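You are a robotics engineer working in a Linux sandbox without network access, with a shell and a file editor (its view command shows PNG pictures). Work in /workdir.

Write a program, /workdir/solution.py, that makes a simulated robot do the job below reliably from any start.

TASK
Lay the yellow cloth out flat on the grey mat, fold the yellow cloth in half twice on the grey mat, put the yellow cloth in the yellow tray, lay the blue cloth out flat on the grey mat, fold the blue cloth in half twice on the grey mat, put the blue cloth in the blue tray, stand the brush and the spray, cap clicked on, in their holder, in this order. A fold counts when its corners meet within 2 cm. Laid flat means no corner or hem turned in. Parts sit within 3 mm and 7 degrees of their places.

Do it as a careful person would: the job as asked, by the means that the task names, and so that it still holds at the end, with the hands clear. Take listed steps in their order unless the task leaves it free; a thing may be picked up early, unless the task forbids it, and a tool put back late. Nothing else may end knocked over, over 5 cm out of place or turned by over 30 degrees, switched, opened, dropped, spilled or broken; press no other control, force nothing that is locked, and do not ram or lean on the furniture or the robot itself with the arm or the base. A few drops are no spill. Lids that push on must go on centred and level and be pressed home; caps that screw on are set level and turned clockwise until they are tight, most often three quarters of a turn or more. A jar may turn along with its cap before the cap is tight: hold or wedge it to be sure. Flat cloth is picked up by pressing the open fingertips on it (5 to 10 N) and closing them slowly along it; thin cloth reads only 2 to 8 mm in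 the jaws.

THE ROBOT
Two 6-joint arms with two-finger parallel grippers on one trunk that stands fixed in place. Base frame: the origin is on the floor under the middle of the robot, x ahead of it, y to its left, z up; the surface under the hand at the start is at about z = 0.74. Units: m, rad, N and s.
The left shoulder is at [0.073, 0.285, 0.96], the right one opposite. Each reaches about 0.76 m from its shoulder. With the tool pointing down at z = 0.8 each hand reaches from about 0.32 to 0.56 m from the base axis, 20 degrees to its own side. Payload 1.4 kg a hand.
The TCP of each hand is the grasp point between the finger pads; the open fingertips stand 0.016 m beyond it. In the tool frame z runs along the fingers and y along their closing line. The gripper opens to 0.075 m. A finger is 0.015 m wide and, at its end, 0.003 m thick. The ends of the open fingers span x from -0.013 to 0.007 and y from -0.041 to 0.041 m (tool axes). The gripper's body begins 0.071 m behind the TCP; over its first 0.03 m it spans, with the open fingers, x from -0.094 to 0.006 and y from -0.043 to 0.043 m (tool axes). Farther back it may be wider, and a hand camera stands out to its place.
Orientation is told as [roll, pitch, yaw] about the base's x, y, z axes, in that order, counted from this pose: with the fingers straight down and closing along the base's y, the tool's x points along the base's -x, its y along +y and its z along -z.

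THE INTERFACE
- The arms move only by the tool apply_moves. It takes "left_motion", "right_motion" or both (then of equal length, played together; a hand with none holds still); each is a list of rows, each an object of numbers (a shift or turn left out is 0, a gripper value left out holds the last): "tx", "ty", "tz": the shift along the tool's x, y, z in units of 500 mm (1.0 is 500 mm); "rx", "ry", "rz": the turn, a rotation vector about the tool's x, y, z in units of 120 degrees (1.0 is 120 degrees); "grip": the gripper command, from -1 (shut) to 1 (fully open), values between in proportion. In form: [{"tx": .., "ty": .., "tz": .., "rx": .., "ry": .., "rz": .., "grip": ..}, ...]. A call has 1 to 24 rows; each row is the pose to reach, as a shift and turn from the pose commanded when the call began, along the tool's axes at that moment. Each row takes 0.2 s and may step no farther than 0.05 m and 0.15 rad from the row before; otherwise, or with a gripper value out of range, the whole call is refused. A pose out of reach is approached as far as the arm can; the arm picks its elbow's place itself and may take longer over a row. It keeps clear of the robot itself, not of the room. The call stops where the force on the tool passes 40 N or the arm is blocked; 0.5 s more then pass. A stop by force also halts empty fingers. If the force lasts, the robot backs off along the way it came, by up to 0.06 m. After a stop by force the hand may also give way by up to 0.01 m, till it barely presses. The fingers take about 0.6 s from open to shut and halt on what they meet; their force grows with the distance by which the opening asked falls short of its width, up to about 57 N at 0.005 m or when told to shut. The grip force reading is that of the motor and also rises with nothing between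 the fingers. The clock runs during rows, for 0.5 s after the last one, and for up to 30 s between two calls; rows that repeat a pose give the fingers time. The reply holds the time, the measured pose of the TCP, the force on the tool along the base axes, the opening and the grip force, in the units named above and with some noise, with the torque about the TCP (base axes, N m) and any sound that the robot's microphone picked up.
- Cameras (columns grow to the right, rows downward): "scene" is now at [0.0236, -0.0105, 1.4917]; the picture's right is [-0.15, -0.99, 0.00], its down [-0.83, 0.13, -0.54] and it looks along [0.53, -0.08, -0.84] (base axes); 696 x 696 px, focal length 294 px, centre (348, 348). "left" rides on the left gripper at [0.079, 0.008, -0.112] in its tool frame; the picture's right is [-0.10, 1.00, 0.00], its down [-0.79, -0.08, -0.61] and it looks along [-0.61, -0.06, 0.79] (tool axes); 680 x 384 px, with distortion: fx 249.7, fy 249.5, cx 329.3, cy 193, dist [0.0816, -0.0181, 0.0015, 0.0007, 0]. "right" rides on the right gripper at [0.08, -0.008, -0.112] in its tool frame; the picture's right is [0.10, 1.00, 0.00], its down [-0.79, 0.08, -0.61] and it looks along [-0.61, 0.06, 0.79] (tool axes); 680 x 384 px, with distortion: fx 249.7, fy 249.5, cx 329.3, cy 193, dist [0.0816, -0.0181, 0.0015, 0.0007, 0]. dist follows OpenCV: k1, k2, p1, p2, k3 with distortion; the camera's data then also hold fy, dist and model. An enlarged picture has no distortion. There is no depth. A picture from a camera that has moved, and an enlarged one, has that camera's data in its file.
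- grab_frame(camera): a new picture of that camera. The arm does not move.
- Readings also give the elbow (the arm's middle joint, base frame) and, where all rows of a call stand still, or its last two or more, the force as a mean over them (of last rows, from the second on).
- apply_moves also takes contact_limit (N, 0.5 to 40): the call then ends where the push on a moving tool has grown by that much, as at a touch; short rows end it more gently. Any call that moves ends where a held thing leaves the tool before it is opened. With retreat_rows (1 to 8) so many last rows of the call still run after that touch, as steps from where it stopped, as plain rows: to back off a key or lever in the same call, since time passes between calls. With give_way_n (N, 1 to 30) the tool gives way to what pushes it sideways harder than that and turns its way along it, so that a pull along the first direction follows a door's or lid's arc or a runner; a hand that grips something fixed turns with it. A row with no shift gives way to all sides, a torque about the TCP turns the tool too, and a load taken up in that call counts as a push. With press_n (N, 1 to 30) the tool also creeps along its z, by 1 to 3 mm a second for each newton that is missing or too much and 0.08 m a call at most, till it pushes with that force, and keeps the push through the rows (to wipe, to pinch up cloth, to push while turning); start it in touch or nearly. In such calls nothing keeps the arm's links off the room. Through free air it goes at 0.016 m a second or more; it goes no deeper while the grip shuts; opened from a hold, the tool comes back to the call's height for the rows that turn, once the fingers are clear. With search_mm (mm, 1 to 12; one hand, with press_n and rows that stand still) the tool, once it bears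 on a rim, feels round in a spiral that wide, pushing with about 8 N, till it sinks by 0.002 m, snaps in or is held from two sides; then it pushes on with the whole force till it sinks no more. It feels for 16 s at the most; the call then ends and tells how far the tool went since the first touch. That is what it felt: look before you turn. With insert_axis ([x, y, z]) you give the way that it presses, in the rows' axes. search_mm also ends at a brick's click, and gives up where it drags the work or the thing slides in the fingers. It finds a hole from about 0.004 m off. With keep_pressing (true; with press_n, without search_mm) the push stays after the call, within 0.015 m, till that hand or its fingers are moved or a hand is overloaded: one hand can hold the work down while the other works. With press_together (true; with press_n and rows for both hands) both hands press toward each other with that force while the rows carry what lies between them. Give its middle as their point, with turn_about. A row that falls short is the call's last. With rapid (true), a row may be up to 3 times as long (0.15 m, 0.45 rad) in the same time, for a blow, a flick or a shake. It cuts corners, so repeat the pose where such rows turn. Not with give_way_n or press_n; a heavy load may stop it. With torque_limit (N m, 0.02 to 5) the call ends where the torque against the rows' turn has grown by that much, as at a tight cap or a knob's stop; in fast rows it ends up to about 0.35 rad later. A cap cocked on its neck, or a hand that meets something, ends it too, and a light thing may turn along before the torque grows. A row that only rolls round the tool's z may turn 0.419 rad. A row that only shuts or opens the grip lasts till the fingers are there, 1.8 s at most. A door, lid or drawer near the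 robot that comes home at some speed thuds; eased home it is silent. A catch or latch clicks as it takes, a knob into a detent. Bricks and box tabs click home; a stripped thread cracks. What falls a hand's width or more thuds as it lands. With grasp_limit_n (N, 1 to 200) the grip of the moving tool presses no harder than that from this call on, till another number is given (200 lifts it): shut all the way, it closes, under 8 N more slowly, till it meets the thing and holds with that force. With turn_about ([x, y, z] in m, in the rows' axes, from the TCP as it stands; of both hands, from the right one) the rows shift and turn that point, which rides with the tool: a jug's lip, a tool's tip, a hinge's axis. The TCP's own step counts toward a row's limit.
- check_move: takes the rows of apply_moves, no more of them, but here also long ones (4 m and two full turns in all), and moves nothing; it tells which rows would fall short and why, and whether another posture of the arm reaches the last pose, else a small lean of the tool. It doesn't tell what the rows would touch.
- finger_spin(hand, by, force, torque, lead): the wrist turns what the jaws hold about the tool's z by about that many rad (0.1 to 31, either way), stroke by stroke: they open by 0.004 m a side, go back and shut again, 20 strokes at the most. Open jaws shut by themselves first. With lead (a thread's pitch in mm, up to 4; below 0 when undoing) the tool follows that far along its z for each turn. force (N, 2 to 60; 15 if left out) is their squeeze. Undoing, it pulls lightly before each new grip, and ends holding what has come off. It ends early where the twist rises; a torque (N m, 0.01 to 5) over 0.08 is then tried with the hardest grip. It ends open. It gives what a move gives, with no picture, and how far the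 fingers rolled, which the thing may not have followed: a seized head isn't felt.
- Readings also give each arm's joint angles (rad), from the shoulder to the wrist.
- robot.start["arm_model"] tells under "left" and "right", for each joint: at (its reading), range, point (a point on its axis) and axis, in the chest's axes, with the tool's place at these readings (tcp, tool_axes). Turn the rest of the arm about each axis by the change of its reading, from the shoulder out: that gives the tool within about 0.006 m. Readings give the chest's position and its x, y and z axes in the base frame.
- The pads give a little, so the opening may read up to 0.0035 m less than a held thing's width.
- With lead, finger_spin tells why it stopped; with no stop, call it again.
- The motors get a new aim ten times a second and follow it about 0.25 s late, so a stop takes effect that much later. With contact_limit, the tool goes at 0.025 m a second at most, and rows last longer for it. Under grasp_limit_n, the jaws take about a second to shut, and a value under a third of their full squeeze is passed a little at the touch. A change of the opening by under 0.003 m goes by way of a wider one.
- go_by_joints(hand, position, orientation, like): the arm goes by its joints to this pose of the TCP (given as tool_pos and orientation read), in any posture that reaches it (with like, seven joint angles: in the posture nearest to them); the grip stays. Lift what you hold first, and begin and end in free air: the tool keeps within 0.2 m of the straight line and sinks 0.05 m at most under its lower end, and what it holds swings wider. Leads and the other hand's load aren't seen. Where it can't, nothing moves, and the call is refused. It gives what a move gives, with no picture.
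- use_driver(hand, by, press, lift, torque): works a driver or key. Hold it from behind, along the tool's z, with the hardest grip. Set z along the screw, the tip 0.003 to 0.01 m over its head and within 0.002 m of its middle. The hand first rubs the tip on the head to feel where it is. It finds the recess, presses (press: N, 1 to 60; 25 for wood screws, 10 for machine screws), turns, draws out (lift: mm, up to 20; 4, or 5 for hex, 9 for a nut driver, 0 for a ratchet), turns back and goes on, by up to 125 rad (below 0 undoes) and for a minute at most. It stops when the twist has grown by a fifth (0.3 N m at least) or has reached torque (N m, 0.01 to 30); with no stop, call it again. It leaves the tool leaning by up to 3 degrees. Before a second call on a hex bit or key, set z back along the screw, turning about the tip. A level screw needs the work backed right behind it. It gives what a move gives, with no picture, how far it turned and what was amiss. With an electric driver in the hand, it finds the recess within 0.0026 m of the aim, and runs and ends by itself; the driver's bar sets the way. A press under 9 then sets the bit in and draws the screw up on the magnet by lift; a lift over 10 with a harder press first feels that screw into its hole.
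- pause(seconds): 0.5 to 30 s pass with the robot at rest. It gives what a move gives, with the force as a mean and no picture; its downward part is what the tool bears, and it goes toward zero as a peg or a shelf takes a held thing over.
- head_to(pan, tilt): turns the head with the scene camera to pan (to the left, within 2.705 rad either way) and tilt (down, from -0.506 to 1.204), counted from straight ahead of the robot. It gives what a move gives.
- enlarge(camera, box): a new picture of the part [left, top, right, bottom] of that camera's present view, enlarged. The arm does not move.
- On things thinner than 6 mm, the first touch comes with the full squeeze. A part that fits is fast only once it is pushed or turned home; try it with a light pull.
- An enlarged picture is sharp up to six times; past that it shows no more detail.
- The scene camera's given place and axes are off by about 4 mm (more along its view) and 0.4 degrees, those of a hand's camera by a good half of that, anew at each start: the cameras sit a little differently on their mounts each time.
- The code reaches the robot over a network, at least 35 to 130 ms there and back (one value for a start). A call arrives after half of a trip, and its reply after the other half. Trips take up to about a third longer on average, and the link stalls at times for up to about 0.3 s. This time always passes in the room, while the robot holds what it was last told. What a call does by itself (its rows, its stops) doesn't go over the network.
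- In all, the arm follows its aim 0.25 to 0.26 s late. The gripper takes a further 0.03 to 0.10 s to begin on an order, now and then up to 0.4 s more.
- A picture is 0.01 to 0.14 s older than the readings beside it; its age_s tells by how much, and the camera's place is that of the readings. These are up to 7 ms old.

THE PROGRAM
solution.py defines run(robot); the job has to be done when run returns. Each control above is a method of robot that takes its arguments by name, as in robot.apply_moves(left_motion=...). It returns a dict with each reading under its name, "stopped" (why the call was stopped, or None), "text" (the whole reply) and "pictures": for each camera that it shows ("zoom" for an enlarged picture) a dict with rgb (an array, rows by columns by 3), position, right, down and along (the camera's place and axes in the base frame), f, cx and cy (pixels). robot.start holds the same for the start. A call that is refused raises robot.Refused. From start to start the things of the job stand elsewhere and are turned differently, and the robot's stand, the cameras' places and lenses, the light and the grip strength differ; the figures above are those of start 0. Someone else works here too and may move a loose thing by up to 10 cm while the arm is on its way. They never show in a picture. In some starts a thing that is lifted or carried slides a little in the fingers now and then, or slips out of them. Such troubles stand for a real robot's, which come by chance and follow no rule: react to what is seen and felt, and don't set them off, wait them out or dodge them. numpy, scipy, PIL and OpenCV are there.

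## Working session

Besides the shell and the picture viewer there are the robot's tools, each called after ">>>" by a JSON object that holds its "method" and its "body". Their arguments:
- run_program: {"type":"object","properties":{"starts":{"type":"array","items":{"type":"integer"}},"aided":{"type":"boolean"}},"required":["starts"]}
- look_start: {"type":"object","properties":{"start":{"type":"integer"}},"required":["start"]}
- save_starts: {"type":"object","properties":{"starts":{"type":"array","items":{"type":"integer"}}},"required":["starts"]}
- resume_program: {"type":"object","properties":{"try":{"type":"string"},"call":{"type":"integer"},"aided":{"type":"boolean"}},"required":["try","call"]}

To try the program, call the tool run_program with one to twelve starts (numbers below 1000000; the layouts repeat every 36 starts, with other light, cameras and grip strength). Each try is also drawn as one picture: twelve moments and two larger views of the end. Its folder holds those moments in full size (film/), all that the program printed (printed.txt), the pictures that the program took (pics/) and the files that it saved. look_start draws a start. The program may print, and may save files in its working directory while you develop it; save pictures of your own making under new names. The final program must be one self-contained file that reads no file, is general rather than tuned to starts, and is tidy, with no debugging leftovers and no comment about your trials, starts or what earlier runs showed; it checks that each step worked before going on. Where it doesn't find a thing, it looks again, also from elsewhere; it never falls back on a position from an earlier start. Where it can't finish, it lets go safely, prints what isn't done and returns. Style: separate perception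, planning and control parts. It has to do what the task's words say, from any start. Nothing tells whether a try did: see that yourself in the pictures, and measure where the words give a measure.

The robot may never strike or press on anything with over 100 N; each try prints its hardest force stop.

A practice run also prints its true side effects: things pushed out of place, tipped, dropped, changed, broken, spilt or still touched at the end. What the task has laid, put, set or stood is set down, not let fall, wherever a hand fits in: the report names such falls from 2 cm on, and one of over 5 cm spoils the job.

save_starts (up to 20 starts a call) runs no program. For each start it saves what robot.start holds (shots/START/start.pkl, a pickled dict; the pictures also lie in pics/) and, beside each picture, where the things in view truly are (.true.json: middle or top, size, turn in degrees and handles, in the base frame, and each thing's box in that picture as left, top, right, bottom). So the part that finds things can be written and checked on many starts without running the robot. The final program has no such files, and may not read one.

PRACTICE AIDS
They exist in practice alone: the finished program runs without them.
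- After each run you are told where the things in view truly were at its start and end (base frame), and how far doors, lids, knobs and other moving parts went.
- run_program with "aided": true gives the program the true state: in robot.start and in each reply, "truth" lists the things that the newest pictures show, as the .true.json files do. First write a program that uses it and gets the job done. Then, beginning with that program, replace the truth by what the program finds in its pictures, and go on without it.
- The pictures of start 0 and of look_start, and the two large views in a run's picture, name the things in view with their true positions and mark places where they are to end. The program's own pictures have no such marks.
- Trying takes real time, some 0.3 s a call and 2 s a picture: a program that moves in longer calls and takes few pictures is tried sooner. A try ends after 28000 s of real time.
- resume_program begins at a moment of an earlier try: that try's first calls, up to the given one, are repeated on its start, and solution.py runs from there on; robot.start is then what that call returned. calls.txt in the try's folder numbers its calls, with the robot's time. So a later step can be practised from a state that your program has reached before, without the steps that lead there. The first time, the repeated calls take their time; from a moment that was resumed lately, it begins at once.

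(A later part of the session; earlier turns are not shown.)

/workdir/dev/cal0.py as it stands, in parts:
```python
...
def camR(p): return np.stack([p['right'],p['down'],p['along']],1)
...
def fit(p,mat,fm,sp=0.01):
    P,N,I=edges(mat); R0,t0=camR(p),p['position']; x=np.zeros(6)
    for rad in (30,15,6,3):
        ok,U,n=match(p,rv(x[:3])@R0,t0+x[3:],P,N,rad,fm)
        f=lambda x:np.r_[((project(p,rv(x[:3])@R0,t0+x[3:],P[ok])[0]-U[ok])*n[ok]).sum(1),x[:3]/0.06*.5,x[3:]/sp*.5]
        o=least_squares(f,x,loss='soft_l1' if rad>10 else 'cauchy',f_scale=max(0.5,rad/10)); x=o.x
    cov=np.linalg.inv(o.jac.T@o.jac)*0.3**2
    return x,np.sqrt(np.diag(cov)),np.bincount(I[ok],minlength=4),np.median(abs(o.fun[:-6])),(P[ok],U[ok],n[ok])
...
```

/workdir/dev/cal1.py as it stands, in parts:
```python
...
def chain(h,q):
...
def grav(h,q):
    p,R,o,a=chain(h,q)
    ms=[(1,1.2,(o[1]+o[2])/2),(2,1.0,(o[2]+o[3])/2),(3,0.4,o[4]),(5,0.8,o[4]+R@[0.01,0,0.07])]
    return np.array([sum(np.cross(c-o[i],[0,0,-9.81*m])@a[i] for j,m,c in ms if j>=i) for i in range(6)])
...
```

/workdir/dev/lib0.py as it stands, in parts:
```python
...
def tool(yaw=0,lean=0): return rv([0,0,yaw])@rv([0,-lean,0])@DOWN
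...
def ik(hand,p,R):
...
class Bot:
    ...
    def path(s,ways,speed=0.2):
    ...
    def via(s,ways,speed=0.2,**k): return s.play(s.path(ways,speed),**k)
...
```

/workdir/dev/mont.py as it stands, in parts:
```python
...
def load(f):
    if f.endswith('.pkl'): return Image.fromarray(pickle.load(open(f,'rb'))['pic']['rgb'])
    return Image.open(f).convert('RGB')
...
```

View /workdir/pics/a.png

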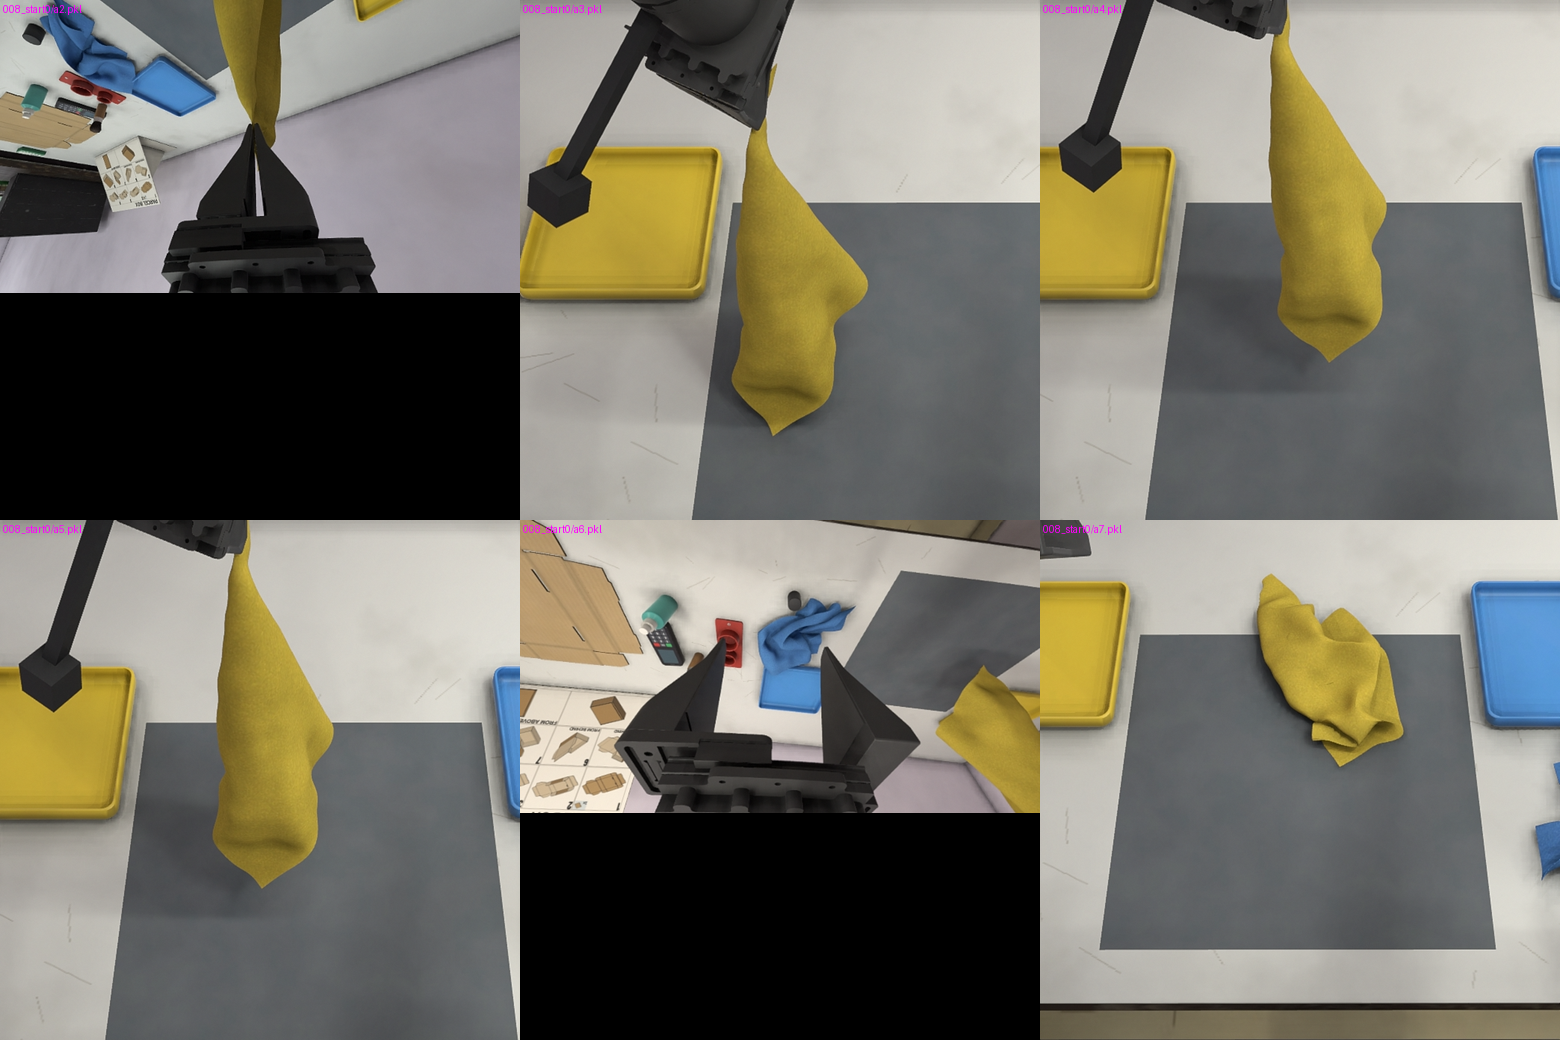

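```bash
cd /workdir; cat runs/008_start0/calls.txt | tr '\n' ';'; python3 -c "
import sys; sys.path.insert(0,'dev')
from lib0 import *
print(ik('left',np.array([0.53,-0.05,1.08]),tool(-0.5,0.8)),ik('left',np.array([0.45,0.05,1.14]),tool(-0.5,0.9)))
"
cat > solution.py <<'E'
import sys; sys.path.insert(0,'/workdir/dev')
from lib0 import *
def run(robot):
    b=Bot(robot); b.grip['left']=-1
    r=b.via({'left':[([0.53,-0.05,1.08],tool(-0.5,0.8),-1),([0.45,0.02,0.9],tool(-0.5,0.3),-1),([0.33,0.13,0.77],tool(-0.5,0.0),-1)]},speed=0.12); print(r['text'],[k for k in r])
E
```

```text
1 2.1 s apply_moves;2 3.2 s head_to;3 3.3 s grab_frame;4 7.4 s apply_moves;5 8.3 s apply_moves;6 9.5 s apply_moves;7 19.3 s apply_moves;8 20.4 s apply_moves;9 22.6 s apply_moves;10 24.1 s apply_moves;11 24.2 s grab_frame;12 24.3 s enlarge;13 25.5 s apply_moves;14 25.6 s enlarge;15 28.2 s pause;16 28.3 s enlarge;17 28.4 s grab_frame;18 30.6 s apply_moves;19 31.6 s apply_moves;20 33.7 s apply_moves;21 33.8 s enlarge;None [0.59   0.2044 1.175  0.8642 1.6413 0.0561]
```

>>> {"method": "resume_program", "body": {"try": "runs/008_start0", "call": 17}}

```text
start 0: the program ran to its end; ended at 25 s after 1 calls; force stops 0; side effects: none; picture: runs/009_start0/film.png
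truly, at the start (base frame, m): yellow cloth middle [0.34, 0.263, 0.753]; grey mat top [0.433, 0.01, 0.74], turned -90.0 degrees; yellow tray top [0.573, 0.282, 0.744], turned -90.0 degrees; blue cloth middle [0.4, -0.291, 0.752]; blue tray top [0.573, -0.262, 0.744], turned -90.0 degrees; screen spray middle [0.371, -0.538, 0.786], turned -27.0 degrees; dust brush middle [0.495, -0.501, 0.787], turned 123.0 degrees; spray cap middle [0.325, -0.314, 0.754], turned 64.0 degrees; parcel box right front ear middle [0.297, -0.701, 0.741], turned to -0.0 degrees (shut 90.0, open 0.0); parcel box inner wall middle [0.418, -0.648, 0.741], turned to -0.0 degrees (shut 90.0, open 0.0); mended phone middle [0.468, -0.565, 0.748], turned -174.0 degrees; parcel box wall top middle [0.418, -0.675, 0.741], turned to -0.0 degrees (shut 90.0, open 0.0); parcel box front wall middle [0.418, -0.703, 0.741], turned to -0.0 degrees (shut 90.0, open 0.0); parcel box right side middle [0.297, -0.793, 0.741], turned to 0.0 degrees (shut 90.0, open 0.0); parcel box middle [0.418, -0.793, 0.741], turned -180.0 degrees
truly, at the end (base frame, m): yellow cloth middle [0.339, 0.262, 0.753]; grey mat top [0.433, 0.01, 0.74], turned -90.0 degrees; yellow tray top [0.573, 0.282, 0.744], turned -90.0 degrees; blue cloth middle [0.4, -0.291, 0.752]; blue tray top [0.573, -0.262, 0.744], turned -90.0 degrees; screen spray middle [0.371, -0.538, 0.786], turned -27.0 degrees; dust brush middle [0.495, -0.501, 0.787], turned 123.0 degrees; spray cap middle [0.325, -0.314, 0.754], turned 64.0 degrees; mended phone middle [0.468, -0.565, 0.748], turned -174.0 degrees; blue tray middle [0.573, -0.262, 0.75], turned -90.0 degrees; parcel box inner wall middle [0.418, -0.648, 0.741], turned to -0.0 degrees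 (shut 90.0, open 0.0); parcel box right front ear middle [0.297, -0.701, 0.741], turned to -0.0 degrees (shut 90.0, open 0.0); parcel box wall top middle [0.418, -0.675, 0.741], turned to -0.0 degrees (shut 90.0, open 0.0); parcel box front wall middle [0.418, -0.703, 0.741], turned to -0.0 degrees (shut 90.0, open 0.0)
truly, parts that move: parcel box right front ear turns from 90 (shut) to 0 (open) degrees: -0 at the start, -0 to -0 on the way, -0 at the end; parcel box inner wall turns from 90 (shut) to 0 (open) degrees: -0 at the start, -0 to -0 on the way, -0 at the end; parcel box wall top turns from 90 (shut) to 0 (open) degrees: -0 at the start, -0 to -0 on the way, -0 at the end; parcel box front wall turns from 90 (shut) to 0 (open) degrees: -0 at the start, -0 to -0 on the way, -0 at the end; parcel box right side turns from 90 (shut) to 0 (open) degrees: 0 at the start, 0 to 0 on the way, 0 at the end
time_s: 25.2
left_tool_pos: [0.517, -0.0309, 1.1007]
left_orientation: [-0.019, -0.85, -0.489]
left_force: [-4.7, 4.0, -3.6]
left_torque: [-0.09, -0.07, -0.03]
left_gripper_width: 0.0
left_gripper_force: 43.9
left_joint angles: [0.648, 0.81, 0.0, 0.36, 1.126, 1.67, 0.105]
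left_elbow: [0.2244, 0.1741, 1.1415]
left hand out of reach, approached as far as the arm can: row 6 (row 6: the arm can't take that pose from this posture; short by 0.024 m and 0.017 rad)
right_tool_pos: [0.2702, -0.3493, 0.9704]
right_orientation: [0.003, -0.094, 0.002]
right_force: [1.7, -1.4, 1.4]
right_torque: [0.04, 0.04, 0.01]
right_gripper_width: 0.0746
right_gripper_force: 0.2
right_joint angles: [-0.206, -0.134, 0.0, 1.976, 1.208, 1.548, -0.206]
right_elbow: [0.0452, -0.2967, 1.2212]
left joints allow a turn about the tool's z of: [0.524, -0.349]
chest position: [-0.0001, 0.0001, 0.9601]
chest axes: [[1.0, 0.0, 0.0], [0.0, 1.0, 0.0], [0.0, 0.0, 1.0]]
head pan, tilt: [-0.002, 1.0] ['stopped', 'text', 'time_s', 'left_tool_pos', 'left_orientation', 'left_force', 'left_torque', 'left_gripper_width', 'left_gripper_force', 'left_joint angles', 'left_elbow', 'left hand out of reach, approached as far as the arm can', 'right_tool_pos', 'right_orientation', 'right_force', 'right_torque', 'right_gripper_width', 'right_gripper_force', 'right_joint angles', 'right_elbow', "left joints allow a turn about the tool's z of", 'chest position', 'chest axes', 'head pan, tilt', 'pictures']
```

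```bash
cd /workdir; cat > dev/cal2.py <<'E'
import sys; sys.path.insert(0,'/workdir/dev')
from cal1 import *
for d in sys.argv[1:]:
  F=pickle.load(open(d+'/fit.pk','rb'))
  for h in HANDS:
    G=[f for f in F if f['h']==h and f['sd'][3:].max()<0.001]
    print(d,h)
    for f in G:
        Rt=rv(f['x'][:3])@camR(f['p']); tt=f['p']['position']+f['x'][3:]
        p0,R0,o,a=chain(h,f['q']); c=f['p']['position']
        J=np.vstack([a.T,np.cross(a,c-o).T])
        dq=np.linalg.solve(J,f['x'])
        print('  dq',np.degrees(dq).round(2),'sum',np.degrees(dq[1:4].sum()).round(2),'g',grav(h,f['q']).round(2)[1:],'q6 %.2f'%f['q'][5])
E
python3 dev/cal2.py runs/005_start1 runs/005_start2
```

```text
runs/005_start1 left
  dq [-0.04 -2.51  2.39 -1.96  1.18  2.72] sum -2.08 g [ 5.99  3.89  0.08  0.02 -0.  ] q6 -1.09
  dq [ 0.1  -2.55  2.44 -1.96  1.09  2.81] sum -2.07 g [ 6.2   3.98 -0.05 -0.02 -0.  ] q6 -0.34
  dq [ 0.2  -2.49  3.33 -2.68  1.39  2.97] sum -1.84 g [8.52 4.3  0.16 0.01 0.  ] q6 -0.58
  dq [ 0.88 -1.85  2.75 -2.28  1.59  3.16] sum -1.38 g [ 8.29  4.24  0.1  -0.    0.  ] q6 0.65
  dq [ 0.87 -2.35  2.74 -1.99  1.49  3.09] sum -1.59 g [ 6.75  4.45  0.65 -0.09  0.  ] q6 0.39
  dq [ 1.09 -2.29  1.96 -1.35  1.57  3.32] sum -1.68 g [ 5.39  4.68  0.53 -0.09 -0.  ] q6 0.51
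  dq [ 0.3  -2.53  3.02 -2.49  1.23  2.83] sum -2.0 g [ 7.77  4.09  0.07 -0.01  0.  ] q6 -0.74
  dq [ 0.2  -2.5   1.2  -0.89  1.37  2.84] sum -2.19 g [2.15 4.42 0.22 0.06 0.  ] q6 -0.84
  dq [ 1.63 -2.25  1.55 -1.01  1.78  3.71] sum -1.7 g [ 3.57  4.58  0.39 -0.03 -0.  ] q6 0.26
runs/005_start1 right
  dq [ 0.64  0.5  -1.38  1.63  1.4   2.52] sum 0.75 g [ 9.92  4.3   0.1  -0.01 -0.  ] q6 0.89
  dq [ 0.35 -0.8   0.94  0.58  1.21  2.42] sum 0.71 g [ 6.73  4.6   0.47 -0.06 -0.  ] q6 0.41
  dq [-0.14 -1.13  1.79  0.32  1.29  2.09] sum 0.98 g [10.22  4.33  0.13 -0.    0.  ] q6 -0.31
  dq [-0.14 -1.16  0.89  1.16  0.85  1.63] sum 0.88 g [5.77 4.3  0.49 0.02 0.  ] q6 -0.14
  dq [ 0.09 -1.01  1.17  0.61  1.21  2.13] sum 0.77 g [ 7.55  4.4   0.3  -0.01 -0.  ] q6 0.24
  dq [ 0.5  -0.71  0.56  0.72  1.31  2.39] sum 0.56 g [ 7.6   4.19  0.18 -0.01 -0.  ] q6 0.56
  dq [ 0.32 -0.19  0.37  0.66  1.61  2.41] sum 0.84 g [ 8.26  4.25  0.16 -0.08 -0.  ] q6 1.17
  dq [ 0.55 -0.65  1.02  0.35  1.25  2.36] sum 0.71 g [ 8.8   4.65  0.52 -0.1   0.  ] q6 0.55
  dq [ 0.74 -0.31  0.93  0.33  1.57  2.47] sum 0.94 g [ 7.7   4.6   0.39 -0.19  0.  ] q6 0.91
  dq [-0.05 -0.81  0.52  1.13  1.16  1.95] sum 0.84 g [7.88 4.31 0.14 0.01 0.  ] q6 -0.59
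runs/005_start2 left
  dq [-0.3  -1.52  3.13 -2.37 -0.05 -0.22] sum -0.76 g [8.57 4.17 0.09 0.02 0.  ] q6 -1.13
  dq [-0.25 -2.44  4.5  -3.11 -0.28  0.01] sum -1.05 g [ 8.78  4.15 -0.04 -0.03  0.  ] q6 -0.39
  dq [ 0.56 -4.73  9.75 -6.01  0.15  0.66] sum -0.98 g [10.44  4.27  0.13 -0.   -0.  ] q6 0.53
  dq [ 0.48 -1.1   3.01 -2.67  0.08  0.4 ] sum -0.76 g [ 9.13  4.72  0.67 -0.07  0.  ] q6 0.31
  dq [ 0.27 -2.43  4.67 -3.36  0.08  0.41] sum -1.12 g [8.17 4.74 0.6  0.   0.  ] q6 -0.01
  dq [ 0.66 -1.56  3.22 -2.51  0.14  0.53] sum -0.85 g [ 7.9   4.72  0.53 -0.07  0.  ] q6 0.40
  dq [-0.13 -4.13  8.35 -5.18 -0.17 -0.03] sum -0.95 g [10.34  4.28  0.07 -0.01  0.  ] q6 -0.79
  dq [-0.42 -1.56  2.09 -1.26 -0.09 -0.39] sum -0.74 g [4.92 4.39 0.2  0.06 0.  ] q6 -0.91
  dq [ 0.63 -1.92  3.01 -2.13  0.05  0.49] sum -1.04 g [ 5.9   4.59  0.39 -0.01 -0.  ] q6 0.09
  dq [-0.39 -1.68  2.33 -1.41 -0.31 -0.42] sum -0.75 g [3.78 4.7  0.5  0.13 0.  ] q6 -0.68
runs/005_start2 right
  dq [-0.56 -0.09  0.75  0.16 -0.17 -3.03] sum 0.83 g [ 8.63  4.71  0.51 -0.04 -0.  ] q6 0.26
  dq [-0.95  0.42 -0.08  0.82 -0.26 -3.29] sum 1.15 g [ 7.74  4.42  0.47  0.04 -0.  ] q6 -0.29
  dq [-0.73  0.19  0.45  0.5  -0.   -3.25] sum 1.13 g [ 9.1   4.51  0.32 -0.   -0.  ] q6 0.06
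  dq [-0.31  0.12  0.21  0.52  0.04 -2.94] sum 0.85 g [ 9.59  4.37  0.19 -0.01 -0.  ] q6 0.42
  dq [-0.31  0.45  0.07  0.71  0.43 -2.96] sum 1.23 g [ 9.62  4.4   0.21 -0.07 -0.  ] q6 0.98
  dq [-0.3  -0.49  1.73 -0.34 -0.05 -3.08] sum 0.9 g [11.09  4.69  0.56 -0.09 -0.  ] q6 0.45
  dq [-0.19  0.1   0.99  0.03  0.25 -3.18] sum 1.11 g [ 9.3   4.69  0.52 -0.16 -0.  ] q6 0.73
  dq [-0.52  0.73 -0.99  1.18 -0.27 -2.95] sum 0.92 g [10.19  4.28  0.14  0.01  0.  ] q6 -0.72
  dq [-0.45  0.57 -0.43  0.9  -0.28 -3.1 ] sum 1.05 g [10.32  4.56  0.37  0.03 -0.  ] q6 -0.29
  dq [-0.76  0.63  0.12  0.83 -0.09 -3.42] sum 1.58 g [ 9.16  4.78  0.64  0.08 -0.  ] q6 -0.34
  dq [-0.59  0.55 -0.15  0.82 -0.04 -3.22] sum 1.21 g [9.01 4.46 0.45 0.02 0.  ] q6 -0.14
  dq [-0.26  0.14  0.12  0.56  0.   -2.97] sum 0.82 g [ 9.09  4.34  0.25 -0.02 -0.  ] q6 0.48
  dq [-0.69  0.19  0.21  0.63  0.07 -2.98] sum 1.03 g [7.54 4.39 0.2  0.   0.  ] q6 -0.17
```

```bash
cd /workdir; cat > dev/cal3.py <<'E'
import sys; sys.path.insert(0,'/workdir/dev')
from cal1 import *
import itertools
DATA=[]
for d in sys.argv[1:]:
  F=pickle.load(open(d+'/fit.pk','rb'))
  for h in HANDS:
    G=[f for f in F if f['h']==h and f['sd'][3:].max()<0.0013]
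    for f in G:
        f['g']=grav(h,f['q']); f['Rt']=rv(f['x'][:3])@camR(f['p']); f['tt']=f['p']['position']+f['x'][3:]
        p0,R0,o,a=chain(h,f['q']); c=f['p']['position']; f['R0']=R0
        f['J']=np.vstack([a.T,np.cross(a,c-o).T]); f['c']=c
    DATA.append((h,G))
def skew(v): return np.array([[0,-v[2],v[1]],[v[2],0,-v[0]],[-v[1],v[0],0]])
def run(sag,base,sgn=False,tilt=False):
    n=len(DATA); per=18; N=n*per+12; A=[];B=[]
    for i,(h,G) in enumerate(DATA):
        for f in G:
            a=np.zeros((6,N)); a[:,i*per:i*per+6]=f['J']; a[:3,i*per+6:i*per+9]=f['R0']; a[3:,i*per+9:i*per+12]=f['R0']
            a[3:,i*per+12:i*per+15]=np.eye(3)
            a[:3,i*per+15:i*per+18]=np.eye(3); a[3:,i*per+15:i*per+18]=-skew(f['c']-[0.06,0.3 if h=='left' else -0.3,0.96])
            a[:,-12:-6]=f['J']*f['g']; a[:,-6:]=f['J']*np.tanh(f['g']/0.05)*[0,0,0,1,1,0]
            w=1/np.hypot(f['sd'],[.001]*3+[.0004]*3); A.append(a*w[:,None]); B.append(f['x']*w)
    pr=np.r_[np.tile([0.03]*6+[0.004]*3+[0.0025]*3+[base or 1e-7]*3+[0.01 if tilt else 1e-7]*3,n),[0.03 if sag else 1e-7]*6,[0.01 if sgn else 1e-7]*6]
    A=np.vstack(A);B=np.concatenate(B)
    x=np.linalg.lstsq(np.vstack([A,np.diag(1/pr)]),np.r_[B,np.zeros(N)],rcond=None)[0]
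    r=(A@x-B).reshape(-1,6)
    print(sag,base,sgn,tilt,'chi',np.sqrt((r**2).mean(0)).round(2),'sag',np.degrees(x[-12:-6]).round(2),np.degrees(x[-3:-1]).round(2))
    return x
for a in [(0,0),(1,0),(1,0,1),(0,.005),(1,.005),(1,.005,1),(1,.005,1,1)]: x=run(*a)
x=run(1,.005,1)
for i,(h,G) in enumerate(DATA): y=x[i*18:]; print(h,np.degrees(y[:9]).round(2),(y[9:15]*1e3).round(1))
E
python3 dev/cal3.py runs/005_start0 runs/005_start1 runs/005_start2
```

```text
0 0 False False chi [1.8  1.11 2.28 1.44 2.21 2.28] sag [-0.  0.  0.  0.  0.  0.] [0. 0.]
1 0 False False chi [1.66 0.92 2.2  1.41 2.16 2.15] sag [0.   0.05 0.05 0.35 1.34 0.01] [0. 0.]
1 0 1 False chi [1.57 0.94 2.2  1.41 2.16 2.15] sag [ 0.    0.05  0.05  0.31 -0.39 -0.05] [0.04 0.2 ]
0 0.005 False False chi [1.8  0.98 2.27 1.   1.07 1.37] sag [-0.  0.  0.  0.  0.  0.] [0. 0.]
1 0.005 False False chi [1.64 0.81 2.19 0.99 1.03 1.28] sag [0.   0.04 0.16 0.22 1.33 0.08] [0. 0.]
1 0.005 1 False chi [1.53 0.84 2.19 0.98 1.03 1.28] sag [ 0.    0.04  0.15  0.18 -0.59  0.03] [0.05 0.22]
1 0.005 1 1 chi [0.72 0.72 1.87 0.93 1.08 0.66] sag [ 0.    0.05  0.05  0.33 -0.49  0.17] [0.02 0.18]
1 0.005 1 False chi [1.53 0.84 2.19 0.98 1.03 1.28] sag [ 0.    0.04  0.15  0.18 -0.59  0.03] [0.05 0.22]
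left [-0.13 -0.78  0.17  1.04  0.23 -0.24 -0.13 -0.15  0.04] [ 1.1 -1.7  0.5  6.5 -0.7 -0.6]
right [ 0.3  -0.35 -0.61 -1.68  1.08 -1.76  0.02 -0.14 -0.  ] [-0.4 -1.6  1.7 -7.2  2.   0.9]
left [ 0.2  -0.61  0.23 -2.31  1.18  2.66 -0.18 -0.16 -0.05] [ 1.4  0.1 -1.4 -7.3  0.4  3.3]
right [ 0.43 -0.79  0.5   0.31  1.51  2.41 -0.29 -0.3   0.02] [ 3.4  1.4 -3.6  5.3  0.2  0.3]
left [ 0.06 -0.45 -0.86 -0.62  0.11  0.15  0.17 -0.19  0.02] [ 4.5 -0.7  2.1 -4.7  0.2 -1.7]
right [-0.15 -0.64 -0.32  1.28  0.15 -2.7  -0.13 -0.47 -0.03] [ 2.2 -1.4 -1.   5.2  1.8 -4.1]
```

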